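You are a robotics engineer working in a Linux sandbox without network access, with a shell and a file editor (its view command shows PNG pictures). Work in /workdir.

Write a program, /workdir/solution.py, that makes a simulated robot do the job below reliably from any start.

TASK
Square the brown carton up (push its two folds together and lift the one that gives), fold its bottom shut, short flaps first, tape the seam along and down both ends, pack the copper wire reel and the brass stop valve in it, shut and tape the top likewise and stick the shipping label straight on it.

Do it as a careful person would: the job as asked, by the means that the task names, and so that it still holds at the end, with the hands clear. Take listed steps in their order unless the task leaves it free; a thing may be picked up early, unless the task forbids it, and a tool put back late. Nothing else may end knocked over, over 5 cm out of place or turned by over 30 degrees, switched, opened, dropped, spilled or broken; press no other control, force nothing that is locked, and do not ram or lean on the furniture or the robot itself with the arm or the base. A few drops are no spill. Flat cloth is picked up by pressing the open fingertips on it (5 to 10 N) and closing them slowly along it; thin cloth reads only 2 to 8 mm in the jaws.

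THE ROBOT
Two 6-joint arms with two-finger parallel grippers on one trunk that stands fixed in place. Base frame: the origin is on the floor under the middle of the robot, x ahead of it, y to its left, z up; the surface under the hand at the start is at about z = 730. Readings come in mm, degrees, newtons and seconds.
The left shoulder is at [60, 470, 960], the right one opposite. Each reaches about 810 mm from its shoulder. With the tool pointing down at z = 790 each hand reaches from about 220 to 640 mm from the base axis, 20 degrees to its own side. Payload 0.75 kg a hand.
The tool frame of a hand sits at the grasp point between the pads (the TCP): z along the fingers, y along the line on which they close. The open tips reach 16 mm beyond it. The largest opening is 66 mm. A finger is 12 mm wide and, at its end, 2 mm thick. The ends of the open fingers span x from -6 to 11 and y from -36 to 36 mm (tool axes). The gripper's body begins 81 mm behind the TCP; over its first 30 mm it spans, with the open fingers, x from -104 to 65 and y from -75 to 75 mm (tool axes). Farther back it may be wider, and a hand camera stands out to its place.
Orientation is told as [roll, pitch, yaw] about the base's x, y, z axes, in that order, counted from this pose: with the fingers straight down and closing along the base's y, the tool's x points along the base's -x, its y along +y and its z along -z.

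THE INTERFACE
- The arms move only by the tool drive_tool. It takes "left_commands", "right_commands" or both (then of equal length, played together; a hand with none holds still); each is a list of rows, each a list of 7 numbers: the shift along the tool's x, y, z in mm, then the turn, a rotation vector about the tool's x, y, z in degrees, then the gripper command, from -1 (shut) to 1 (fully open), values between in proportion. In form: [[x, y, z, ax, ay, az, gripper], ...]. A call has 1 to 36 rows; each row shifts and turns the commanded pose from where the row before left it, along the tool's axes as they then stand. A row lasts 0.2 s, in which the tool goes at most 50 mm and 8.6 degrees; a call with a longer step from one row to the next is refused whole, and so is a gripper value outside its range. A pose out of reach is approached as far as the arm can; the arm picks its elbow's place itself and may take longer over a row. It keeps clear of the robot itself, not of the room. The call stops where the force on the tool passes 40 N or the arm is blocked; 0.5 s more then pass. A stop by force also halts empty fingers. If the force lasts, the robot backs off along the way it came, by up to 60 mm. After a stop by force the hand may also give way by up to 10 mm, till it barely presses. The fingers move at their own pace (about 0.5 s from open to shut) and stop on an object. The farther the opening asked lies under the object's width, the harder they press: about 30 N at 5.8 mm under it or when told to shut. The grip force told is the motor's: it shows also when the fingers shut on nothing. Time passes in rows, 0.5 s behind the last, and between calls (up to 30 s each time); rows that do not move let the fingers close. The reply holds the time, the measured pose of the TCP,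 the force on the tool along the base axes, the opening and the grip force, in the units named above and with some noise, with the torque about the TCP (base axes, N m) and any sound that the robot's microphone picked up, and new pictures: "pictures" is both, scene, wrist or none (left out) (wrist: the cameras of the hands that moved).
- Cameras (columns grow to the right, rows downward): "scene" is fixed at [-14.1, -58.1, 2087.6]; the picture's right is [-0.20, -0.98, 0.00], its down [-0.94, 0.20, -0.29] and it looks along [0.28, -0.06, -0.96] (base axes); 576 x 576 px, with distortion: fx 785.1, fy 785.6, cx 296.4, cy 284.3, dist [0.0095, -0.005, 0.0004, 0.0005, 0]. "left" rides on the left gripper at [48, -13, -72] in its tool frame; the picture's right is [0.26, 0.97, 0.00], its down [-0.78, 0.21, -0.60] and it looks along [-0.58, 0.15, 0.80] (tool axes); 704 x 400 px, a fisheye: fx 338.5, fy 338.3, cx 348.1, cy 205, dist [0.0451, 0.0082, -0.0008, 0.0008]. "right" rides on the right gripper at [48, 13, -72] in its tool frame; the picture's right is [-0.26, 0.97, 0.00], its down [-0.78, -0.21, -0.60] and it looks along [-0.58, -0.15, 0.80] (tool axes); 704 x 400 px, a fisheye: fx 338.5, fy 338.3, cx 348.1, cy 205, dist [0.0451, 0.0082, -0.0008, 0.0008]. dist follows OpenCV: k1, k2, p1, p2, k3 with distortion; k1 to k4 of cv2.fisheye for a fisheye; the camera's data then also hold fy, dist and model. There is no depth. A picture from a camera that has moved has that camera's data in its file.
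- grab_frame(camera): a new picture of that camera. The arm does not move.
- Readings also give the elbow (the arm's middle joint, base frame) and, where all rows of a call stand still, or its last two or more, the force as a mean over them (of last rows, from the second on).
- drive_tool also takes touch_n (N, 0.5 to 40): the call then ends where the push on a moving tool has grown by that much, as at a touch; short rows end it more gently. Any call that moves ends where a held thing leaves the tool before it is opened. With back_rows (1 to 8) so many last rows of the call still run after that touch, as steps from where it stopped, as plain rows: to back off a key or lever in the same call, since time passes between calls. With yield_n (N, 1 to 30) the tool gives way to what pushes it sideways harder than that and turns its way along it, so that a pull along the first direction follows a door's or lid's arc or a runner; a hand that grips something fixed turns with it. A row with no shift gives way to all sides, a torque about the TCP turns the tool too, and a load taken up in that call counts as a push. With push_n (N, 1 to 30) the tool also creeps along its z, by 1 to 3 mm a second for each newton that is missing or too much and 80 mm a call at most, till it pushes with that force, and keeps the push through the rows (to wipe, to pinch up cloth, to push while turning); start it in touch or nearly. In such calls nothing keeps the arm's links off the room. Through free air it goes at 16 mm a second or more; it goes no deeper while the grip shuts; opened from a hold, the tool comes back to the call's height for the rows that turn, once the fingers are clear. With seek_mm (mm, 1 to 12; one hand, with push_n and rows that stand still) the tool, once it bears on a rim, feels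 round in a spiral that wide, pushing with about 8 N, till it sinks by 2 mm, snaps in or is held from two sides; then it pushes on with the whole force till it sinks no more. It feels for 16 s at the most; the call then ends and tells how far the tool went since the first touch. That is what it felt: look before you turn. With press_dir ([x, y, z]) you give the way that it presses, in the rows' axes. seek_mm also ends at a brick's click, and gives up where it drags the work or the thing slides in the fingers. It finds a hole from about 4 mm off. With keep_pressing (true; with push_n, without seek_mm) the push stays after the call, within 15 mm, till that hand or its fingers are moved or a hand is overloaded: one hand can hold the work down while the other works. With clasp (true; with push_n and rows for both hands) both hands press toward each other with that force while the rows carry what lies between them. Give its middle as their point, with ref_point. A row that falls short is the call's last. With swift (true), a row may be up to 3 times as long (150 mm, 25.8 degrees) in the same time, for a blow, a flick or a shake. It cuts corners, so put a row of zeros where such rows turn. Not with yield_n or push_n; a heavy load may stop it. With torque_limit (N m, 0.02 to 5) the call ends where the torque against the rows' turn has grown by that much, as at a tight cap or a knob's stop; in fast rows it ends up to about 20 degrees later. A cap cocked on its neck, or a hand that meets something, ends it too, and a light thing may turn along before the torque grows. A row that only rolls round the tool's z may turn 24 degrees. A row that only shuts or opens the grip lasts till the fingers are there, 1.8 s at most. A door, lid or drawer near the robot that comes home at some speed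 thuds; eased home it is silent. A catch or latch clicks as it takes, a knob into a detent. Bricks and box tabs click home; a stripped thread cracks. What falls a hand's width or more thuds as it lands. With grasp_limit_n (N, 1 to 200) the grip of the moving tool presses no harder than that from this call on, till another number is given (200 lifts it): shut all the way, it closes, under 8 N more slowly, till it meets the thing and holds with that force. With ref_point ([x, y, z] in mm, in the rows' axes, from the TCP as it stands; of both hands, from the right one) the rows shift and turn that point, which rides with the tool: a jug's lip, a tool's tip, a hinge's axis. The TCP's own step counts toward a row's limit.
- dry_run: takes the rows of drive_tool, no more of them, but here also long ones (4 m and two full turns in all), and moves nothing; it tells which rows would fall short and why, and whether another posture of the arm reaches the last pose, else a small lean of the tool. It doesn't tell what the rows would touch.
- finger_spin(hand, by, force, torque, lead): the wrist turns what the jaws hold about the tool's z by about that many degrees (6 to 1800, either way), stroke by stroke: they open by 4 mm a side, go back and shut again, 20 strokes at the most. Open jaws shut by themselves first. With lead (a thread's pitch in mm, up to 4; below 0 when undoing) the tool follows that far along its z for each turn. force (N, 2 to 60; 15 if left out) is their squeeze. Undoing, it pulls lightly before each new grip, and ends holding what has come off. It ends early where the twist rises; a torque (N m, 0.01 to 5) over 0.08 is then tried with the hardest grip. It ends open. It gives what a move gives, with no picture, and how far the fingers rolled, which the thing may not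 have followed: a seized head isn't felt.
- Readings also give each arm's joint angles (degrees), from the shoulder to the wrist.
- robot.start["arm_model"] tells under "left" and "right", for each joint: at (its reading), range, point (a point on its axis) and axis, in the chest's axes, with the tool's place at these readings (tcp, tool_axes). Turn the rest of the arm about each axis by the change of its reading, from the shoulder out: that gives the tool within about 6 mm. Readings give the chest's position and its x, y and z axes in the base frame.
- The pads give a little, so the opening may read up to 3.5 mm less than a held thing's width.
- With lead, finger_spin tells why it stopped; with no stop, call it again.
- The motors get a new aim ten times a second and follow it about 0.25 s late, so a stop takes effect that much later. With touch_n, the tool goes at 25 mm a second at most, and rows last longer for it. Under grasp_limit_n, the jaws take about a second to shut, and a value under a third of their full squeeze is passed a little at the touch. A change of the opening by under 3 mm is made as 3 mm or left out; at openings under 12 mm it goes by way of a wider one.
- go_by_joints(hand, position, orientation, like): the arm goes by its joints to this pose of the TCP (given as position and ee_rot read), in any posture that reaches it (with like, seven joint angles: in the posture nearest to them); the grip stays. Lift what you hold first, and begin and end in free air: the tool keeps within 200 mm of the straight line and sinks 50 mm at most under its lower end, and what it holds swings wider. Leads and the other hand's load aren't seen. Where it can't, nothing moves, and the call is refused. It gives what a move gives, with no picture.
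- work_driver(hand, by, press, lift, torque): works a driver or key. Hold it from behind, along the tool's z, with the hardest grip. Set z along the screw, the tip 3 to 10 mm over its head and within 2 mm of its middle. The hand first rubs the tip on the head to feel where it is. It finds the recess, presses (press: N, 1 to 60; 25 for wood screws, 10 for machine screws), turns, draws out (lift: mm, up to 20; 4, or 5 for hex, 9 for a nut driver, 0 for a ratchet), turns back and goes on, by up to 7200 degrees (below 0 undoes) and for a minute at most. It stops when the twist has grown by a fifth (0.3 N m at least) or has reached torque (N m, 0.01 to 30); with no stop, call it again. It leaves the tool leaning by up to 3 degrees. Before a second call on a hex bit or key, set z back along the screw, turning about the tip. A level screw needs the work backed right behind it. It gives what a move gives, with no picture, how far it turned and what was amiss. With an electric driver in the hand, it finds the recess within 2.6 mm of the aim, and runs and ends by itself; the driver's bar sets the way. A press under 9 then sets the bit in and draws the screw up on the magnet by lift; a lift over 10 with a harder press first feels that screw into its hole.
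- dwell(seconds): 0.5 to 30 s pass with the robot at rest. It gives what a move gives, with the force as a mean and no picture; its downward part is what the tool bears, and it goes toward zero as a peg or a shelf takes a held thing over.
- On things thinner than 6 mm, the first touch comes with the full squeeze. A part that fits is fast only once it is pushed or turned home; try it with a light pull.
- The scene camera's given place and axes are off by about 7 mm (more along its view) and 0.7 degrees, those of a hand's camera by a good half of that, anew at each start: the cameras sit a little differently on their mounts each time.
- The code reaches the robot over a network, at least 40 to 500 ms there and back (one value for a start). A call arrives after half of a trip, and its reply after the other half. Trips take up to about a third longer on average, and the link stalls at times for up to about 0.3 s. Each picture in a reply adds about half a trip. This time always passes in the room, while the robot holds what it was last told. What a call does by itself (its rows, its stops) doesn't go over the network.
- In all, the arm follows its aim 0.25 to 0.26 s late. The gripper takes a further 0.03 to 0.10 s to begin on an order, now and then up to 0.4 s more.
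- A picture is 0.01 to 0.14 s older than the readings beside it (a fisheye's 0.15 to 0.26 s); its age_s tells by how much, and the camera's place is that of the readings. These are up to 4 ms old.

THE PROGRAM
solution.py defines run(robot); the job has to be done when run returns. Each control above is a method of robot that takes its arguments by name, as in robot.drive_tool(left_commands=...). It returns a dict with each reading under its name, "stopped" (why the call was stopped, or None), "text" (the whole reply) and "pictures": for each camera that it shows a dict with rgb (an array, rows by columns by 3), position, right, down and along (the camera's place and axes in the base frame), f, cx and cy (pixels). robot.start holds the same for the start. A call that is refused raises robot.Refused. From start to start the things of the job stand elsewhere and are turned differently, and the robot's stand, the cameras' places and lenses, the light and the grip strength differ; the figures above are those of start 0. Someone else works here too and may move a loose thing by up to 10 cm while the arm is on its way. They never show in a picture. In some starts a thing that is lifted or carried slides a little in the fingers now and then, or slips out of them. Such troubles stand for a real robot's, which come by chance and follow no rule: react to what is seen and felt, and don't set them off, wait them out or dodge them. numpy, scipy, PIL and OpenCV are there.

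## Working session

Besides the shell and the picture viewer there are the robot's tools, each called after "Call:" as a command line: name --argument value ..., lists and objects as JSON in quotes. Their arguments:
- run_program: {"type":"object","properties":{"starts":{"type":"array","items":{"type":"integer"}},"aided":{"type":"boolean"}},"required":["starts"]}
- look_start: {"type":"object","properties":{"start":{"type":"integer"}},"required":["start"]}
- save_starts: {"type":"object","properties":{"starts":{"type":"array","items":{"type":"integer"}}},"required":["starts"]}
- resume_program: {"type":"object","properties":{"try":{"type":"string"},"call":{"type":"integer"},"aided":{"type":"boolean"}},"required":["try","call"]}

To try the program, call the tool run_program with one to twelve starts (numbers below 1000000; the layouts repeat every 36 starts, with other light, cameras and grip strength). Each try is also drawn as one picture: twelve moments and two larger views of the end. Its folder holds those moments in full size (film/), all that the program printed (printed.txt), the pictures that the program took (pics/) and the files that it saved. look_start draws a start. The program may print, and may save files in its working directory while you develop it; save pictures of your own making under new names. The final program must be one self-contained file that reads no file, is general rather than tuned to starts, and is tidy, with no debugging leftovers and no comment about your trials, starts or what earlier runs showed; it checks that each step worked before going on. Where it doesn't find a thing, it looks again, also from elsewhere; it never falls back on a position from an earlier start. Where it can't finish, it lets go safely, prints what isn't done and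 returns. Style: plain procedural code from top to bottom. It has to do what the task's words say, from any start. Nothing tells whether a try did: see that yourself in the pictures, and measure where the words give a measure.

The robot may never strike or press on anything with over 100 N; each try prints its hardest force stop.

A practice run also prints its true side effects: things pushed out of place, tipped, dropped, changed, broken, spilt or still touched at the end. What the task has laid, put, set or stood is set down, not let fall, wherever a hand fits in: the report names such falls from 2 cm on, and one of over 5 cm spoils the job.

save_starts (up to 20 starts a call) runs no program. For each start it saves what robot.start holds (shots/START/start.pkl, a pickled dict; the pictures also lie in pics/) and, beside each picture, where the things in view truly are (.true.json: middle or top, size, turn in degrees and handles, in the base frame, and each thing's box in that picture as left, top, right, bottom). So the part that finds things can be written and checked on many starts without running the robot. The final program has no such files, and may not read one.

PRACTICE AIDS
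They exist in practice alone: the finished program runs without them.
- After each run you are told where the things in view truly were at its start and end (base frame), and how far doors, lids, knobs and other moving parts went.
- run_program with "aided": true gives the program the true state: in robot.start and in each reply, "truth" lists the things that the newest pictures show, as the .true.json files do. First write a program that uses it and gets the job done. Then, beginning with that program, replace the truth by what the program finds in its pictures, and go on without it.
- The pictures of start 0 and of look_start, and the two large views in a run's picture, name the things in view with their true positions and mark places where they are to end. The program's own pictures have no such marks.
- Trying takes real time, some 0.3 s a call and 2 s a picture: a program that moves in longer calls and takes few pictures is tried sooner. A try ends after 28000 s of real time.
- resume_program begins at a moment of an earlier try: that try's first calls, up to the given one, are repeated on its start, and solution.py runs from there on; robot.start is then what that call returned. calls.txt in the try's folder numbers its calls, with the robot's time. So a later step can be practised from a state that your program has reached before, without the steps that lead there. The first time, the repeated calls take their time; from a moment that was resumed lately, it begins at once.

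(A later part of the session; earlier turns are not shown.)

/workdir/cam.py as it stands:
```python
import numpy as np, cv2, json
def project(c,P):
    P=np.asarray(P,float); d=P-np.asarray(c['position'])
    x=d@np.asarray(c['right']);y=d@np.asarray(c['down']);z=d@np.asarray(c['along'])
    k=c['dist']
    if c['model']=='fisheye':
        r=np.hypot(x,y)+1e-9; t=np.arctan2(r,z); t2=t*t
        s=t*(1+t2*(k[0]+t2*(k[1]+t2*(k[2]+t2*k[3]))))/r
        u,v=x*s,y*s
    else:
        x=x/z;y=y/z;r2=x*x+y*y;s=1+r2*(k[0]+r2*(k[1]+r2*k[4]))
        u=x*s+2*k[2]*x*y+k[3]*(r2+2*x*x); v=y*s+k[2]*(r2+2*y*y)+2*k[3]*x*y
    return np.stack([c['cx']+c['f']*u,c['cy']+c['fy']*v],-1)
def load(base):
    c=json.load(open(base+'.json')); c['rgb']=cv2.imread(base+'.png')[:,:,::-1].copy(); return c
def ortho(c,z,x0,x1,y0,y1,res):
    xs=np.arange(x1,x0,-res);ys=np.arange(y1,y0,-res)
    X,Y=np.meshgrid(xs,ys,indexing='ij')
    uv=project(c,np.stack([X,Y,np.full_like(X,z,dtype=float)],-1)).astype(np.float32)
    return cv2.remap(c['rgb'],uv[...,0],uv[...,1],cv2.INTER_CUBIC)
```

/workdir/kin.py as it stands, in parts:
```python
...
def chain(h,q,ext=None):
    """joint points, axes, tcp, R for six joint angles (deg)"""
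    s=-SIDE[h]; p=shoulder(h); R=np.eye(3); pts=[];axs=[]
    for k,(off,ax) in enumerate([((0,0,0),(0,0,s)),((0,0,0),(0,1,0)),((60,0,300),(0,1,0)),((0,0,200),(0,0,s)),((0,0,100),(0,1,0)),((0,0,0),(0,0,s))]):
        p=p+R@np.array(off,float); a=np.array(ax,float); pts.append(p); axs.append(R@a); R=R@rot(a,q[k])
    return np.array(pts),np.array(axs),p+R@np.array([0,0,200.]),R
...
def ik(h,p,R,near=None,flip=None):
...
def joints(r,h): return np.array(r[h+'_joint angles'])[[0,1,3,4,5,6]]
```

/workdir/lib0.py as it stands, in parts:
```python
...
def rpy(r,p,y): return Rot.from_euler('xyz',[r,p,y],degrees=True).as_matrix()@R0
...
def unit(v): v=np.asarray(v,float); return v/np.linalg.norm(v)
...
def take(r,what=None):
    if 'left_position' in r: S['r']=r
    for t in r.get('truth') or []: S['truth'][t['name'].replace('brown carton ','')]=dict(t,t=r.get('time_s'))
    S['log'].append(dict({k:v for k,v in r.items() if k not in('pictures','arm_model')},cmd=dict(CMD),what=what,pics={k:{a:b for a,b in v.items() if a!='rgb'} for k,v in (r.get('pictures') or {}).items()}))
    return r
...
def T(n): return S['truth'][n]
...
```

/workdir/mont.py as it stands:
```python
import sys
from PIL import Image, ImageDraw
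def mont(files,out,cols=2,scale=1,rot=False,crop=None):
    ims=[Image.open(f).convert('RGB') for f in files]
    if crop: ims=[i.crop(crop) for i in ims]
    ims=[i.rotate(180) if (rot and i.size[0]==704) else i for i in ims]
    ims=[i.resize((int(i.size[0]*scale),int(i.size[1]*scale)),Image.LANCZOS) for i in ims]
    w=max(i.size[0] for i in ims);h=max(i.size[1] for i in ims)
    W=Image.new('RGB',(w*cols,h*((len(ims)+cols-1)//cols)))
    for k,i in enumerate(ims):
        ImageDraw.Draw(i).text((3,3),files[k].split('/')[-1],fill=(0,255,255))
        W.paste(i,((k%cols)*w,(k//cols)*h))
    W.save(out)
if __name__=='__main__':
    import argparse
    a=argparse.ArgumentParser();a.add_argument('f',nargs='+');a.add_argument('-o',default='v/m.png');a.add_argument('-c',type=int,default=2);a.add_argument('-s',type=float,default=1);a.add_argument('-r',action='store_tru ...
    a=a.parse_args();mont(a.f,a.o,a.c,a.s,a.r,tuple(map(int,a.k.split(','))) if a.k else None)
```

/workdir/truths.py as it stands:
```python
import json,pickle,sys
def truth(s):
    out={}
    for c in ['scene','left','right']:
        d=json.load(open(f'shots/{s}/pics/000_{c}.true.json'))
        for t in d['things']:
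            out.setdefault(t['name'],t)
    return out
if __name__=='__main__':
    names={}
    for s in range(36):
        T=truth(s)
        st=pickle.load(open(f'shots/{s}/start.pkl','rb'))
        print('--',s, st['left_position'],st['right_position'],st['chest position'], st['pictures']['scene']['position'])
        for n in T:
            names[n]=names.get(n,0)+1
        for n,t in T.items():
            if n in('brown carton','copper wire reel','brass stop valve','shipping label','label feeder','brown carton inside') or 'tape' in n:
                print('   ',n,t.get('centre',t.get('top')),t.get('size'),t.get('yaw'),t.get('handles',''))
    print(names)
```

Call:
run_program --starts '[1,0]' --aided true

```text
start 1: the program ran to its end; ended at 219 s after 49 calls; force stops 0; side effects: none; picture: runs/005_start1/film.png
truly, at the start (base frame, mm): brown carton middle [470.0, 20.0, 732.0], turned -90.0 degrees; copper wire reel middle [317.0, 237.0, 749.0], turned 128.0 degrees; brown carton inside top [425.0, 20.0, 808.0], turned -90.0 degrees; brass stop valve middle [433.0, 316.0, 750.0], turned -51.0 degrees; shipping label middle [565.0, 255.0, 805.0], turned -90.0 degrees; brown carton front bottom flap middle [381.0, 20.0, 732.0], turned to 0.0 degrees (shut 90.0, open 0.0); brown carton left bottom flap middle [385.0, 55.0, 738.0], turned to 0.0 degrees (shut 90.0, open 0.0); brown carton back bottom flap middle [381.0, -130.0, 741.0], turned to 0.0 degrees (shut 90.0, open 0.0); brown carton left wall middle [470.0, 55.0, 738.0], turned to 2.0 degrees (shut 90.0, open 0.0); brown carton back wall middle [470.0, -130.0, 741.0], turned to 178.0 degrees (shut 90.0, open 0.0); terminal block middle [407.0, 433.0, 748.0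], turned -90.0 degrees; terminal cover middle [531.0, 436.0, 751.0], turned -90.0 degrees; brown carton left top flap middle [555.0, 55.0, 738.0], turned to 0.0 degrees (shut 90.0, open 0.0); brown carton front top flap middle [559.0, 20.0, 732.0], turned to 0.0 degrees (shut 90.0, open 0.0); shaft cap middle [469.0, 475.0, 746.0], turned -90.0 degrees; label feeder middle [591.0, 255.0, 767.0], turned -90.0 degrees
truly, at the end (base frame, mm): copper wire reel middle [317.0, 237.0, 749.0], turned 128.0 degrees; brown carton inside top [425.0, 20.0, 808.0], turned -90.0 degrees; brass stop valve middle [433.0, 316.0, 750.0], turned -51.0 degrees; shipping label middle [565.0, 255.0, 805.0], turned -90.0 degrees; ball bearing middle [407.0, 585.0, 745.0], turned -90.0 degrees; backing plate middle [395.0, -581.0, 749.0], turned -90.0 degrees; thumb nut middle [407.0, 530.0, 747.0], turned 90.0 degrees; ball bearing middle [469.0, 585.0, 745.0], turned -90.0 degrees; terminal block middle [407.0, 433.0, 748.0], turned -90.0 degrees; thumb nut middle [469.0, 530.0, 747.0], turned 90.0 degrees; shaft cap middle [469.0, 475.0, 746.0], turned -90.0 degrees; motor parts board middle [500.0, 502.0, 735.0], turned -90.0 degrees; shaft sleeve middle [531.0, 585.0, 745.0], turned -90.0 degrees; thumb nut middle [531.0, 530.0, 747.0], turned 90.0 degrees; motor foot middle [510.0, 745.0, 786.0], turned -90.0 degrees; brake drum middle [580.0, -575.0, 756.0], turned -90.0 degrees
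truly, parts that move: brown carton front bottom flap turns from 90 (shut) to 0 (open) degrees: 0 at the start, 0 to 0 on the way, 0 at the end; brown carton left bottom flap turns from 90 (shut) to 0 (open) degrees: 0 at the start, 0 to 0 on the way, 0 at the end; brown carton back bottom flap turns from 90 (shut) to 0 (open) degrees: 0 at the start, 0 to 0 on the way, 0 at the end; brown carton left wall turns from 90 (shut) to 0 (open) degrees: 2 at the start, 2 to 2 on the way, 2 at the end; brown carton back wall turns from 90 (shut) to 0 (open) degrees: 178 at the start, 178 to 178 on the way, 178 at the end; brown carton left top flap turns from 90 (shut) to 0 (open) degrees: 0 at the start, 0 to 0 on the way, 0 at the end; brown carton front top flap turns from 90 (shut) to 0 (open) degrees: 0 at the start, 0 to 0 on the way, 0 at the end; brown carton back top flap turns from 90 (shut) to 0 (open) degrees: 0 at the start, 0 to 0 on the way, 0 at the end
7 -1.1] w66.0 
#16 t=70.7  | l aim[409.2  25.4 998. ] err[-2.5  1.8  0.5] F[-5.1  5.  -0.7] w66.0 
#17 t=74.4  | l aim[332.1  76.1 966. ] err[-0.2 -0.4 -6.8] F[ 4.5 -4.7 -1.7] w66.0 
#18 t=79.6  | l aim[ 321.5  152.7 1010. ] err[-1.  -0.   1.2] F[-1.7  6.3 -1.5] w66.0 
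#19 t=84.1  | l aim[354.1  47.1 999.1] err[-1.   0.1  0.9] F[-1.4  1.6  1.1] w66.0 
#20 t=86.2  | l aim[307.6  90.9 966.3] err[ 0.5 -0.7 -7.2] F[ 3.5 -4.1 -1.2] w66.0 
#21 t=89.8  | l aim[315.4 270.1 924.1] err[-0.1 -0.8 -0.2] F[ 3.7 -4.7 -1.2] w66.0 
#23 t=98.6  | l aim[315.1 -68.1 883.4] err[ 1.1  0.4 -1.1] F[-1.1  6.5  0.1] w66.0 
#25 t=109.4  | l aim[ 250.  600. 1050.] err[ 1.2  0.1 -0.6] F[3.6 1.9 1.9] w66.0 
#27 t=119.8  | r aim[ 327.3   84.2 1008.6] err[-1.1 -0.9  3. ] F[-1.9 -8.9  0. ] w66.0 
#29 t=128.6  | r aim[ 323.8 -169.8  965.4] err[ 0.6  2.3 -4.2] F[ 4.2  6.  -0.4] w66.0 
#30 t=131.5  | r aim[ 328.7  -32.6 1042.3] err[-2.1 -2.2  1.4] F[-2.7 -8.  -2.5] w66.0 
#31 t=134.2  | r aim[ 306.6 -117.4  934.5] err[-0.2  0.4 -4.9] F[ 4.9  7.3 -0.4] w66.0 
#32 t=138.6  | r aim[ 366.5 -299.1 1020.4] err[ 2.3  0.1 -5.3] F[ 6.1  0.6 -0.7] w66.0 
#33 t=144.7  | r aim[366.1 -25.5 987.3] err[ 1.8 -0.4  6.4] F[ 1.3 -0.1  2.6] w66.0 
#34 t=150.9  | r aim[339.5 -74.3 900.2] err[1.3 1.  1.9] F[-2.5 -6.1 -0.7] w66.0 
#35 t=153.6  | r aim[ 308.4 -167.8 1017.4] err[ 0.3  2.7 -2.6] F[ 3.4  6.  -0.7] w66.0 
#37 t=164.4  | r aim[ 380.6   65.2 1038. ] err[-0.6 -0.8  1.7] F[-2.1 -7.4 -0.9] w66.0 
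#38 t=171.4  | r aim[288.4  51.3 963.4] err[0.8 0.5 3.6] F[0.8 4.2 1.8] w66.0 
#39 t=176.8  | r aim[ 287.8 -245.7  913.2] err[ 0.1  1.6 -1. ] F[ 2.3  5.3 -0.5] w66.0 
#40 t=180.5  | r aim[ 339.9 -110.8  982.9] err[-2.7 -1.7  0.9] F[-2.9 -3.2 -1.7] w66.0 
#41 t=183.1  | r aim[383.8  17.4 912.8] err[-0.8 -2.1  2. ] F[-3.1 -6.8  1.6] w66.0 
#42 t=188.6  | r aim[ 438.1 -330.3 1036.6] err[  1.1  -1.7 -11.1] F[ 0.  -0.5 -4.2] w66.0 
#43 t=194.0  | r aim[311.1 -98.6 945.6] err[ 1.4 -0.7 -3.7] F[ 5.1  3.6 -1. ] w66.0 
#44 t=199.6  | r aim[ 437.7 -172.3  907.7] err[-1.1  1.7  1.2] F[-8.3 -4.2 -0.4] w66.0 
#45 t=202.9  | r aim[ 362.1 -133.8  937.8] err[ 1.5  1.3 -6.7] F[7.2 6.9 0. ] w66.0 
#46 t=206.5  | r aim[ 377.  -101.7  896.5] err[0.4 1.  2. ] F[0.8 2.9 0.5] w66.0 
#47 t=211.0  | r aim[ 455.2 -304.  1048.1] err[ 2.4  0.3 -5.6] F[7.1 3.3 1. ] w66.0 
#48 t=214.3  | r aim[ 390.7 -207.2 1011.5] err[-1.2 -1.5  0.9] F[-5.8 -4.4 -3.1] w66.0 
#49 t=219.3  | r aim[ 250. -600. 1050.] err[-0.5  0.4 -6.3] F[ 3.4 -2.7  2.4] w66.0

start 0: the program ran to its end; ended at 236 s after 49 calls; force stops 0; side effects: none; picture: runs/005_start0/film.png
truly, at the start (base frame, mm): brown carton middle [443.0, -163.0, 732.0], turned -92.0 degrees; copper wire reel middle [310.0, 127.0, 749.0], turned 87.0 degrees; brown carton inside top [399.0, -162.0, 808.0], turned -92.0 degrees; brass stop valve middle [411.0, 3.0, 750.0], turned 95.0 degrees; shipping label middle [545.0, 59.0, 805.0], turned -120.0 degrees; brown carton back bottom flap middle [350.0, -310.0, 741.0], turned to 0.0 degrees (shut 90.0, open 0.0); brown carton back wall middle [438.0, -313.0, 741.0], turned to 178.0 degrees (shut 90.0, open 0.0); terminal block middle [357.0, 233.0, 748.0], turned -90.0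 degrees; brown carton front bottom flap middle [355.0, -160.0, 732.0], turned to 0.0 degrees (shut 90.0, open 0.0); brown carton back top flap middle [527.0, -316.0, 741.0], turned to 0.0 degrees (shut 90.0, open 0.0); brown carton left bottom flap middle [360.0, -125.0, 738.0], turned to 0.0 degrees (shut 90.0, open 0.0); brown carton left wall middle [445.0, -128.0, 738.0], turned to 2.0 degrees (shut 90.0, open 0.0); terminal cover middle [481.0, 236.0, 751.0], turned -90.0 degrees; label feeder middle [568.0, 45.0, 767.0], turned -120.0 degrees; shaft cap middle [419.0, 275.0, 746.0], turned -90.0 degrees; brown carton front top flap middle [532.0, -166.0, 732.0], turned to 0.0 degrees (shut 90.0, open 0.0)
truly, at the end (base frame, mm): brown carton middle [443.0, -163.0, 732.0], turned -92.0 degrees; copper wire reel middle [310.0, 127.0, 749.0], turned 87.0 degrees; brown carton inside top [399.0, -162.0, 808.0], turned -92.0 degrees; brass stop valve middle [411.0, 3.0, 750.0], turned 95.0 degrees; shipping label middle [545.0, 59.0, 805.0], turned -120.0 degrees; black end shield middle [315.0, 700.0, 742.0], turned -90.0 degrees; red tape gun middle [417.0, -570.0, 759.0], turned 6.0 degrees; backing plate middle [345.0, -781.0, 749.0], turned -90.0 degrees; motor foot middle [460.0, 545.0, 786.0], turned -90.0 degrees; ball bearing middle [357.0, 385.0, 745.0], turned -90.0 degrees; ball bearing middle [419.0, 385.0, 745.0], turned -90.0 degrees; brown carton right bottom flap middle [352.0, -345.0, 734.0], turned to -0.0 degrees (shut 90.0, open 0.0); thumb nut middle [357.0, 330.0, 747.0], turned 90.0 degrees; brown carton back bottom flap middle [350.0, -310.0, 741.0], turned to 0.0 degrees (shut 90.0, open 0.0); brake drum middle [530.0, -775.0, 756.0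], turned -90.0 degrees; thumb nut middle [419.0, 330.0, 747.0], turned 90.0 degrees
truly, parts that move: brown carton back bottom flap turns from 90 (shut) to 0 (open) degrees: 0 at the start, 0 to 0 on the way, 0 at the end; brown carton back wall turns from 90 (shut) to 0 (open) degrees: 178 at the start, 178 to 178 on the way, 178 at the end; brown carton front bottom flap turns from 90 (shut) to 0 (open) degrees: 0 at the start, 0 to 0 on the way, 0 at the end; brown carton back top flap turns from 90 (shut) to 0 (open) degrees: 0 at the start, 0 to 0 on the way, 0 at the end; brown carton left bottom flap turns from 90 (shut) to 0 (open) degrees: 0 at the start, 0 to 0 on the way, 0 at the end; brown carton left wall turns from 90 (shut) to 0 (open) degrees: 2 at the start, 2 to 2 on the way, 2 at the end; brown carton front top flap turns from 90 (shut) to 0 (open) degrees: 0 at the start, 0 to 0 on the way, 0 at the end; brown carton left top flap turns from 90 (shut) to 0 (open) degrees: 0 at the start, 0 to 0 on the way, 0 at the end
5 -6.3 -0.2] w65.9 
#16 t=76.4  | l aim[409.2  25.4 998. ] err[-3.3  1.   2.1] F[-4.8  6.3 -1.6] w65.9 
#17 t=80.5  | l aim[332.1  76.1 966. ] err[-0.3 -1.1 -4.4] F[ 5.1 -4.  -0.3] w65.9 
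#18 t=86.1  | l aim[ 321.5  152.7 1010. ] err[-1.5  1.3  2.2] F[-3.3  7.9 -1.3] w65.9 
#19 t=91.0  | l aim[354.1  47.1 999.1] err[-1.6  1.2  2.4] F[-8.   6.7 -3. ] w65.9 
#20 t=93.5  | l aim[307.6  90.9 966.3] err[ 0.5 -0.8 -4.7] F[ 6.  -8.1  0.2] w65.9 
#21 t=97.4  | l aim[315.4 270.1 924.1] err[-0.7 -2.3  0.7] F[ 3.4 -3.4 -0.9] w65.9 
#23 t=106.8  | l aim[315.1 -68.1 883.4] err[-0.6  0.9  2.1] F[-1.5  9.3  1.7] w65.9 
#25 t=118.1  | l aim[ 250.  600. 1050.] err[ 0.6  0.6 -3.6] F[5.  2.4 2.2] w65.9 
#27 t=129.1  | r aim[ 327.3   84.2 1008.6] err[-1.6  0.7 -0.8] F[-0.8 -2.4  1.5] w65.9 
#29 t=138.5  | r aim[ 323.8 -169.8  965.4] err[ 2.1  1.8 -4.7] F[5.4 5.6 0.1] w65.9 
#30 t=141.8  | r aim[ 328.7  -32.6 1042.3] err[-0.  -3.  -1.1] F[-3.6 -7.9 -2.4] w65.9 
#31 t=144.8  | r aim[ 306.6 -117.4  934.5] err[ 1.2  0.3 -6.8] F[6.  7.2 0.1] w65.9 
#32 t=149.6  | r aim[ 366.5 -299.1 1020.4] err[ 2.6 -0.4 -4.5] F[ 7.2  1.1 -0.9] w65.9 
#33 t=156.1  | r aim[366.1 -25.5 987.3] err[ 2.2 -0.5  4.2] F[0.9 0.7 1.8] w65.9 
#34 t=162.7  | r aim[339.5 -74.3 900.2] err[ 2.6 -1.  -0.3] F[ -4.5 -10.5   0.8] w65.9 
#35 t=165.7  | r aim[ 308.4 -167.8 1017.4] err[ 1.9  2.3 -5.7] F[3.2 9.2 0.6] w65.9 
#37 t=177.1  | r aim[ 380.6   65.2 1038. ] err[ 2.  -2.  -2.6] F[-3.5 -8.5 -2.1] w65.9 
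#38 t=184.4  | r aim[288.4  51.3 963.4] err[1.9 0.3 0.6] F[-0.6 -4.6 -0.1] w65.9 
#39 t=190.1  | r aim[ 287.8 -245.7  913.2] err[ 2.2  0.3 -1.9] F[ 3.9  5.5 -1.7] w65.9 
#40 t=194.2  | r aim[ 339.9 -110.8  982.9] err[-1.5 -2.6 -2.4] F[-3.4 -4.   0. ] w65.9 
#41 t=197.1  | r aim[383.8  17.4 912.8] err[ 1.2 -1.8 -1.1] F[-3.7 -3.4  1.6] w65.9 
#42 t=203.0  | r aim[ 438.1 -330.3 1036.6] err[ 2.5  0.6 -9.9] F[ 2.1  0.2 -4.1] w65.9 
#43 t=208.8  | r aim[311.1 -98.6 945.6] err[ 2.5 -0.2 -5.3] F[ 5.   4.6 -0.5] w65.9 
#44 t=214.6  | r aim[ 437.7 -172.3  907.7] err[0.7 0.6 0.9] F[-9.1 -4.2 -0.1] w65.9 
#45 t=218.3  | r aim[ 362.1 -133.8  937.8] err[ 2.5  0.7 -8.7] F[ 5.   5.8 -1.4] w65.9 
#46 t=222.2  | r aim[ 377.  -101.7  896.5] err[2.2 0.2 3.1] F[0.9 1.2 2.7] w65.9 
#47 t=227.1  | r aim[ 455.2 -304.  1048.1] err[ 2.7  1.3 -5.4] F[5.9 3.  1.2] w65.9 
#48 t=230.8  | r aim[ 390.7 -207.2 1011.5] err[ 1.1 -1.   0.4] F[-7.4 -5.2 -3. ] w65.9 
#49 t=236.1  | r aim[ 250. -600. 1050.] err[ 2.2  0.7 -1.9] F[ 3.8 -2.9  2.8] w65.9
```

```bash
cd /workdir; ls -d runs/*; R=$(ls -d runs/*start1 | tail -1); python3 mont.py -c 5 -s 0.5 $(ls $R/pics/*_left.png | sed -n 3,17p) $(ls $R/pics/*_right.png | sed -n 3,17p)
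```

```text
runs/003_start0
runs/004_start1
runs/005_start0
runs/005_start1
```

View /workdir/v/m.png

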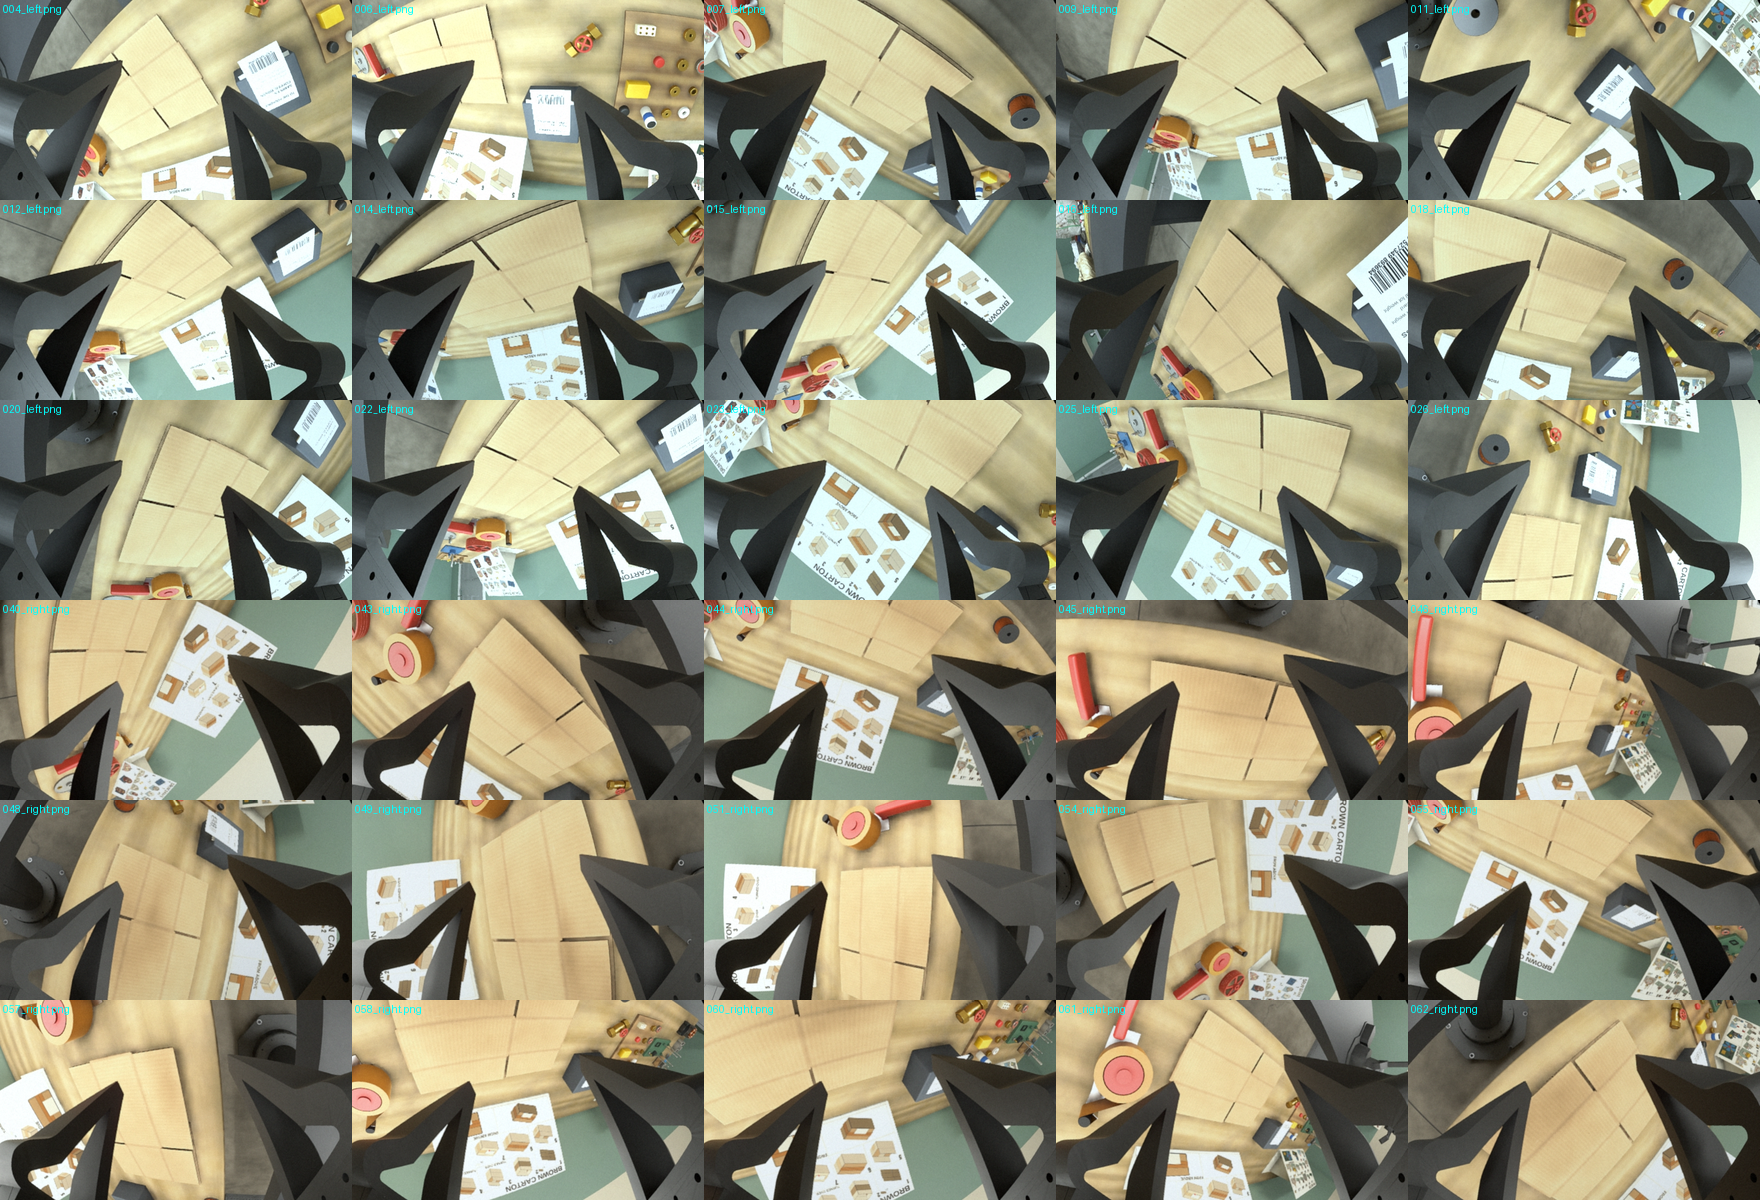

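```bash
cd /workdir
cat > sfm.py <<'E'
exec(open('lib0.py').read()); exec(open('kin.py').read())
import cv2,glob,json,sys
from cam import *
def rays(c,uv):
    K=np.array([[c['f'],0,c['cx']],[0,c['fy'],c['cy']],[0,0,1]]);uv=np.asarray(uv,float).reshape(-1,2)
    if c['model']=='fisheye':
        d=(uv-[c['cx'],c['cy']])/[c['f'],c['fy']];r=np.hypot(*d.T)+1e-12;t=r.copy();k=c['dist']
        for _ in range(8): t2=t*t;t=r/(1+t2*(k[0]+t2*(k[1]+t2*(k[2]+t2*k[3]))))
        return np.c_[d*(np.sin(t)/r)[:,None],np.cos(t)]
    d=cv2.undistortPoints(uv[:,None],K,np.array(c['dist']))[:,0];d=np.c_[d,np.ones(len(d))];return d/np.linalg.norm(d,axis=1)[:,None]
def axes(c): 
    u,_,v=np.linalg.svd(np.column_stack([c['right'],c['down'],c['along']]));return u@v
def loadrun(run):
    L=pickle.load(open(run+'/log.pkl','rb'));V=[]
    for f in sorted(glob.glob(run+'/pics/*.png')):
        c=load(f[:-4]);c['name']=f.split('_')[-1][:-4];c['file']=f
        for r in L:
            p=r['pics'].get(c['name'])
            if p is not None and np.allclose(p['position'],c['position'],atol=.06) and p['age_s']==c['age_s']: c['r']=r
        V.append(c)
    return V
def features(V):
    sift=cv2.SIFT_create(contrastThreshold=0.015,enable_precise_upscale=True)
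    for h in HANDS:
        G=np.array([cv2.cvtColor(c['rgb'],cv2.COLOR_RGB2GRAY) for c in V if c['name']==h])
        m=cv2.erode((np.percentile(G,70,axis=0)>105).astype(np.uint8),np.ones((9,9)))
        for c in V:
            if c['name']==h:c['mask']=m
    for c in V:
        k,d=sift.detectAndCompute(cv2.cvtColor(c['rgb'],cv2.COLOR_RGB2GRAY),c.get('mask'))
        ok=np.array([p.size<14 for p in k]);d=d[ok]
        c['uv']=np.array([p.pt for p in k])[ok];c['d']=np.sqrt(d/d.sum(1)[:,None]);c['b']=rays(c,c['uv'])
def pairs(V):
    M=[]
    for i,a in enumerate(V):
        for j,b in enumerate(V[:i]):
            if a['name']==b['name']=='scene':continue
            D=a['d']@b['d'].T;k=D.argmax(1);top=np.partition(D,-2,axis=1)[:,-2:];ok=((1-top[:,1])<0.64*(1-top[:,0]))&(D.argmax(0)[k]==np.arange(len(k)))
            ia=np.nonzero(ok)[0];ib=k[ia];ra=a['b'][ia]@axes(a).T;rb=b['b'][ib]@axes(b).T
            t=unit(np.array(a['position'])-b['position']);n=np.cross(t,ra);e=np.abs((n*rb).sum(1))/np.maximum(np.linalg.norm(n,axis=1),.2)
            ok=e<0.2;ia=ia[ok];ib=ib[ok]
            if len(ia)<15:continue
            pa=a['b'][ia];pb=b['b'][ib]
            E,m=cv2.findEssentialMat(pa[:,:2]/pa[:,2:],pb[:,:2]/pb[:,2:],np.eye(3),cv2.RANSAC,.999,1.2/340)
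            m=m.ravel()>0
            if m.sum()>=14: M.append((i,j,ia[m],ib[m]))
    return M
def tracks(V,M):
    from scipy.sparse import coo_matrix; from scipy.sparse.csgraph import connected_components
    off=np.cumsum([0]+[len(c['b']) for c in V]);a=np.concatenate([off[i]+ia for i,j,ia,ib in M]);b=np.concatenate([off[j]+ib for i,j,ia,ib in M])
    n,lab=connected_components(coo_matrix((np.ones(len(a)),(a,b)),(off[-1],off[-1])),directed=False)
    cam=np.repeat(np.arange(len(V)),np.diff(off));B=np.vstack([c['b'] for c in V]);ok=np.bincount(lab)[lab]>=3
    return cam[ok],np.unique(lab[ok],return_inverse=True)[1],B[ok]
def skew(v):
    z=np.zeros(len(v));return np.stack([np.c_[z,-v[:,2],v[:,1]],np.c_[v[:,2],z,-v[:,0]],np.c_[-v[:,1],v[:,0],z]],1)
def ba(posef,x,sig,cam,pt,B,scales,X=None):
    n=pt.max()+1
    for sc in scales:
        P,R=posef(x);Tw=np.zeros((len(P),6,len(x)))
        for k in range(len(x)):
            y=x.copy();y[k]+=1e-3;P2,R2=posef(y);Tw[:,:3,k]=(P2-P)*1e3;Tw[:,3:,k]=Rot.from_matrix(R2@R.transpose(0,2,1)).as_rotvec()*1e3
        d=np.einsum('nij,nj->ni',R[cam],B);Q=np.eye(3)-d[:,:,None]*d[:,None,:]
        if X is None:
            A=np.zeros((n,3,3));b=np.zeros((n,3));np.add.at(A,pt,Q);np.add.at(b,pt,np.einsum('nij,nj->ni',Q,P[cam]));X=np.linalg.solve(A+1e-4*np.eye(3),(b+1e-4*np.array([600,0,780]))[...,None])[...,0]
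        v=X[pt]-P[cam];dist=np.linalg.norm(v,axis=1);u=v/dist[:,None];e=340*(u-d);r=np.linalg.norm(e,axis=1);w=1/(1+(r/sc)**2)/max(sc,.5)**2
        Jx=340*(np.eye(3)-u[:,:,None]*u[:,None,:])/dist[:,None,None];Jc=np.concatenate([-Jx,340*skew(d)],2)
        A=np.zeros((n,3,3));np.add.at(A,pt,w[:,None,None]*Jx.transpose(0,2,1)@Jx);Ai=np.linalg.inv(A+1e-5*np.eye(3))
        gx=np.zeros((n,3));np.add.at(gx,pt,w[:,None]*np.einsum('nij,ni->nj',Jx,e))
        W=np.zeros((n,len(P),3,6));np.add.at(W,(pt,cam),w[:,None,None]*Jx.transpose(0,2,1)@Jc);W=W.transpose(0,2,1,3).reshape(n,3,-1)
        C=np.zeros((len(P),6,6));np.add.at(C,cam,w[:,None,None]*Jc.transpose(0,2,1)@Jc);gc=np.zeros((len(P),6));np.add.at(gc,cam,w[:,None]*np.einsum('nij,ni->nj',Jc,e))
        from scipy.linalg import block_diag
        AW=Ai@W;H=block_diag(*C)-W.reshape(3*n,-1).T@AW.reshape(3*n,-1);g=gc.ravel()-AW.reshape(3*n,-1).T@gx.ravel()
        Tm=Tw.reshape(-1,len(x));Hx=Tm.T@H@Tm+np.diag(1/sig**2);dx=-np.linalg.solve(Hx,Tm.T@g+x/sig**2)
        x=x+dx;X=X-np.einsum('nij,nj->ni',Ai,gx)-AW@(Tm@dx)
    return x,X,r,np.sqrt(np.diag(np.linalg.inv(Hx)))
if __name__=='__main__':
    run=sys.argv[1];V=loadrun(run);V=[c for c in V if '/000_' not in c['file']];features(V);M=pairs(V);cam,pt,B=tracks(V,M)
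    print(len(V),len(M),pt.max(),np.bincount(cam))
    pickle.dump(([{k:v for k,v in c.items() if k not in('rgb','d','mask')} for c in V],cam,pt,B),open(run+'/sfm.pkl','wb'))
E
time python3 sfm.py runs/005_start1; python3 sfm.py runs/005_start0
cat > t.py <<'E'
from sfm import *
np.set_printoptions(precision=2,suppress=True,linewidth=200)
for run in ['runs/005_start1','runs/005_start0']:
    V,cam,pt,B=pickle.load(open(run+'/sfm.pkl','rb'))
    P0=np.array([c['position'] for c in V]);Rc=np.array([axes(c) for c in V])
    nm=np.array([c['name'] for c in V])
    Q=np.array([ik(c['name'],np.array(c['r'][c['name']+'_position']),rpy(*c['r'][c['name']+'_ee_rot']),joints(c['r'],c['name'])) if c['name']!='scene' else np.zeros(6) for c in V])
    Ch=[chain(n,q) if n!='scene' else None for n,q in zip(nm,Q)]
    def posef(x,free=False):
        P=P0.copy();R=Rc.copy()
        for i,c in enumerate(V):
            if nm[i]=='scene': y=x[24:30];P[i]+=y[:3];R[i]=Rot.from_rotvec(y[3:],degrees=True).as_matrix()@R[i];continue
            y=x[:12] if nm[i]=='left' else x[12:24]
            pts,ax,p,Rt=Ch[i]
            P[i]+=Rt@y[6:9];D=Rot.from_rotvec(np.vstack([ax*y[:6,None],Rt@y[9:12]]),degrees=True).as_matrix();R[i]=D[6]@R[i]
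            for k in range(5,-1,-1): P[i]=pts[k]+D[k]@(P[i]-pts[k]);R[i]=D[k]@R[i]
        return P,R
    sig=np.r_[np.tile(np.r_[[3]*6,[3]*3,[.4]*3],2),[7]*3,[.7]*3]
    x,X,r,sd=ba(posef,np.zeros(30),sig,cam,pt,B,[30,20,10,6,4,2,2,1,1,1,1,1])
    print(run,np.percentile(r,[25,50,75,90]));print(x[:12],'\n',x[12:24],'\n',x[24:],'\nsd',sd[:12])
    P1,R1=posef(x)
    def free(y):
        y=y.reshape(-1,6);return P1+y[:,:3],Rot.from_rotvec(y[:,3:],degrees=True).as_matrix()@R1
    y,X2,r,sd=ba(free,np.zeros(6*len(V)),np.tile([5,5,5,1,1,1.],len(V)),cam,pt,B,[3,2,1,1,1,1],X)
    print('free',np.percentile(r,[25,50,75,90]));y=y.reshape(-1,6);sd=sd.reshape(-1,6);print(y.std(0),np.median(sd,0))
    pickle.dump((free(y),X2,sd),open(run+'/free.pkl','wb'))
E
time python3 t.py
```

```text
42 547 1578 [ 24 126 263 157 156 318 232 262 272 274 381  10 175 217 313 566 372 220 145  94 305 302 459 146 401  67 231 182 174 201 417 386 114 449 344 265 217  56  64
 271 217  98]
42 460 1864 [  0 252 163 166  64 177 190 251 378 330 443   0 206 185 407 291 362 372 154 164 270 339 377 244 492 109 214 288 364 419 341 641 174 269 234 245 273  72 146
 264 383 202]
runs/005_start1 [ 0.28  0.58  1.75 27.53]
[-0.22 -0.23 -0.02  1.09  0.2   1.45  2.78 -0.14 -2.18 -0.26  0.28  0.04] 
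 [-0.5  -0.35  0.19  0.85  0.54 -2.23 -2.32  0.18  1.3   0.2   0.   -0.04] 
 [ 0.41 -5.74  2.11 -0.02 -0.01 -0.09] 
sd [0.01 0.03 0.03 0.01 0.01 0.39 0.16 0.37 0.16 0.01 0.02 0.39]
free [ 0.22  0.46  1.35 25.94]
[0.58 0.61 0.95 0.07 0.11 0.08] [1.03 1.1  1.18 0.14 0.18 0.14]
runs/005_start0 [0.27 0.49 1.05 3.85]
[ 0.95  0.69 -0.9  -2.47 -0.38 -1.06 -5.28 -0.62  8.74  0.22  0.21  0.01] 
 [ 0.48  0.18 -0.19 -1.41 -1.   -0.18 -1.45  6.3   3.11 -0.05 -0.29 -0.09] 
 [ 6.12  1.71 -7.31  0.85 -0.46  0.55] 
sd [0.01 0.03 0.03 0.01 0.01 0.39 0.15 0.32 0.13 0.01 0.02 0.39]
free [0.18 0.37 0.87 3.74]
[0.52 0.62 0.61 0.08 0.08 0.07] [0.98 1.03 1.12 0.14 0.18 0.14]
real	0m27.401s
user	0m48.371s
sys	0m1.344s

real	0m5.005s
user	0m8.778s
sys	0m0.148s
```

```bash
cd /workdir; cat > t.py <<'E'
from sfm import *
from truths import truth
np.set_printoptions(precision=2,suppress=True,linewidth=200)
def grav(pts,ax,p,Rt):
    m=[(0.8,(pts[1]+pts[2])/2+0,2),(0.7,pts[2]*.4+pts[4]*.6,3),(0.9,pts[4]+80*Rt[:,2]-20*Rt[:,0],6)]
    return np.array([sum(w*9.81*np.cross(c-pts[k],-Z)@ax[k]/1000 for w,c,n in m if k<n) for k in range(6)])
for s in (1,0):
    run=f'runs/005_start{s}'
    V,cam,pt,B=pickle.load(open(run+'/sfm.pkl','rb'))
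    P0=np.array([c['position'] for c in V]);Rc=np.array([axes(c) for c in V])
    nm=np.array([c['name'] for c in V])
    Q=np.array([ik(c['name'],np.array(c['r'][c['name']+'_position']),rpy(*c['r'][c['name']+'_ee_rot']),joints(c['r'],c['name'])) if c['name']!='scene' else np.zeros(6) for c in V])
    DQ=np.array([ik(c['name'],*c['r']['cmd'][c['name']],q)-q if c['name']!='scene' else np.zeros(6) for c,q in zip(V,Q)])
    Ch=[chain(n,q) if n!='scene' else None for n,q in zip(nm,Q)]
    G=[grav(*c) if c else None for c in Ch]
    def posef(x):
        P=P0.copy();R=Rc.copy()
        for i,c in enumerate(V):
            if nm[i]=='scene': y=x[24:30];P[i]+=y[:3];R[i]=Rot.from_rotvec(y[3:],degrees=True).as_matrix()@R[i];continue
            y=x[:12] if nm[i]=='left' else x[12:24]
            pts,ax,p,Rt=Ch[i]
            dq=y[:6]+x[30:36]*G[i]+x[36:42]*np.tanh(G[i]/.05)+x[42:48]*DQ[i]
            P[i]+=Rt@y[6:9];D=Rot.from_rotvec(np.vstack([ax*dq[:,None],Rt@y[9:12]]),degrees=True).as_matrix();R[i]=D[6]@R[i]
            for k in range(5,-1,-1): P[i]=pts[k]+D[k]@(P[i]-pts[k]);R[i]=D[k]@R[i]
        return P,R
    for e in (1e-4,1):
        sig=np.r_[np.tile(np.r_[[3]*6,[3]*3,[.4]*3],2),[7]*3,[.7]*3,[e]*18]
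        x,X,r,sd=ba(posef,np.zeros(48),sig,cam,pt,B,[30,20,10,6,4,2,2,1,1,1,1,1])
        print(run,np.percentile(r,[25,50,75,90]));print(x[:12],'\n',x[12:24],'\n',x[24:30])
        if e==1: print(x[30:].reshape(3,6),'\n',sd[30:].reshape(3,6))
        good=np.ones(len(X),bool);good[pt[r>1.5]]=False
        t=truth(s)['shipping label'];m=good&(np.linalg.norm(X[:,:2]-t['centre'][:2],axis=1)<60)&(abs(X[:,2]-805)<15);print('label z',np.percentile(X[m,2],[25,50,75]),m.sum())
        t=truth(s)['brown carton'];m=good&(np.linalg.norm(X[:,:2]-t['centre'][:2]+[0,75],axis=1)<120)&(abs(X[:,2]-740)<15);print('carton z',np.percentile(X[m,2],[25,50,75]),m.sum())
        P,R=posef(x);tiles=[]
    for i in (2,5,8,14,24,27):
        c=load(V[i]['file'][:-4]);c.update(position=P[i],right=R[i][:,0],down=R[i][:,1],along=R[i][:,2])
        x0,y0=t['centre'][0],t['centre'][1]-75
        o=ortho(c,742,x0-150,x0+150,y0-220,y0+220,1.).copy();a=np.radians(t['yaw']);u=np.array([np.cos(a),np.sin(a)]);v=np.array([-u[1],u[0]])
        for i in(-110,40,260):
            for j in (-125,-50.5,50.5,125): p=np.array(t['centre'][:2])+i*u+j*v;cv2.circle(o,(int(round(y0+220-p[1])),int(round(x0+150-p[0]))),2,(255,0,0),-1)
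        tiles.append(o)
    cv2.imwrite(f'v/o{s}.png',np.vstack([np.hstack(tiles[:3]),np.hstack(tiles[3:])])[:,:,::-1])
E
time python3 t.py; python3 mont.py -c 1 v/o1.png v/o0.png
```

```text
runs/005_start1 [ 0.28  0.58  1.75 27.53]
[-0.22 -0.23 -0.02  1.09  0.2   1.45  2.78 -0.14 -2.18 -0.26  0.28  0.04] 
 [-0.5  -0.35  0.19  0.85  0.54 -2.23 -2.32  0.18  1.3   0.2   0.   -0.04] 
 [ 0.41 -5.74  2.11 -0.02 -0.01 -0.09]
label z [806.53 808.24 808.6 ] 7
carton z [743.27 743.78 744.38] 25
runs/005_start1 [ 0.29  0.59  1.71 27.61]
[-0.24 -0.17  0.05  1.11  0.22  1.43  3.02 -0.26 -2.91 -0.28  0.28  0.01] 
 [-0.52 -0.32  0.32  0.82  0.54 -2.26 -2.    0.29  0.44  0.23  0.03 -0.05] 
 [-0.51 -5.78  3.93 -0.03 -0.07 -0.07]
[[ 0.   -0.   -0.05 -0.2  -0.07  0.21]
 [ 0.   -0.06  0.04  0.01 -0.01 -0.04]
 [-0.06 -0.   -0.   -0.07 -0.04 -0.04]] 
 [[1.   0.   0.02 0.03 0.04 0.27]
 [1.   0.9  0.9  0.01 0.01 0.02]
 [0.02 0.01 0.01 0.02 0.02 0.02]]
label z [807.57 809.38 809.65] 7
carton z [744.31 744.83 745.43] 25
runs/005_start0 [0.27 0.49 1.05 3.86]
[ 0.95  0.69 -0.9  -2.47 -0.38 -1.06 -5.28 -0.62  8.74  0.22  0.21  0.01] 
 [ 0.48  0.18 -0.19 -1.41 -1.   -0.18 -1.45  6.3   3.11 -0.05 -0.29 -0.09] 
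 [ 6.12  1.71 -7.31  0.85 -0.46  0.55]
label z [802.85 804.78 805.84] 39
carton z [741.12 741.8  742.36] 24
runs/005_start0 [0.26 0.48 1.02 3.8 ]
[ 0.93  0.8  -0.57 -2.46 -0.43 -1.08 -5.15 -0.31  9.41  0.24  0.19 -0.  ] 
 [ 0.44  0.39  0.07 -1.42 -1.01 -0.15 -1.35  6.11  3.38 -0.07 -0.29 -0.14] 
 [ 6.    2.24 -7.42  0.82 -0.47  0.54]
[[ 0.   -0.02 -0.09  0.07  0.15 -0.79]
 [ 0.    0.13 -0.06  0.01 -0.01  0.08]
 [ 0.04  0.   -0.03  0.01 -0.01 -0.02]] 
 [[1.   0.   0.02 0.03 0.03 0.26]
 [1.   0.9  0.9  0.01 0.01 0.02]
 [0.02 0.   0.01 0.01 0.01 0.02]]
label z [801.98 803.09 804.34] 40
carton z [739.53 740.07 740.66] 26
real	0m8.113s
user	0m13.326s
sys	0m0.252s
```

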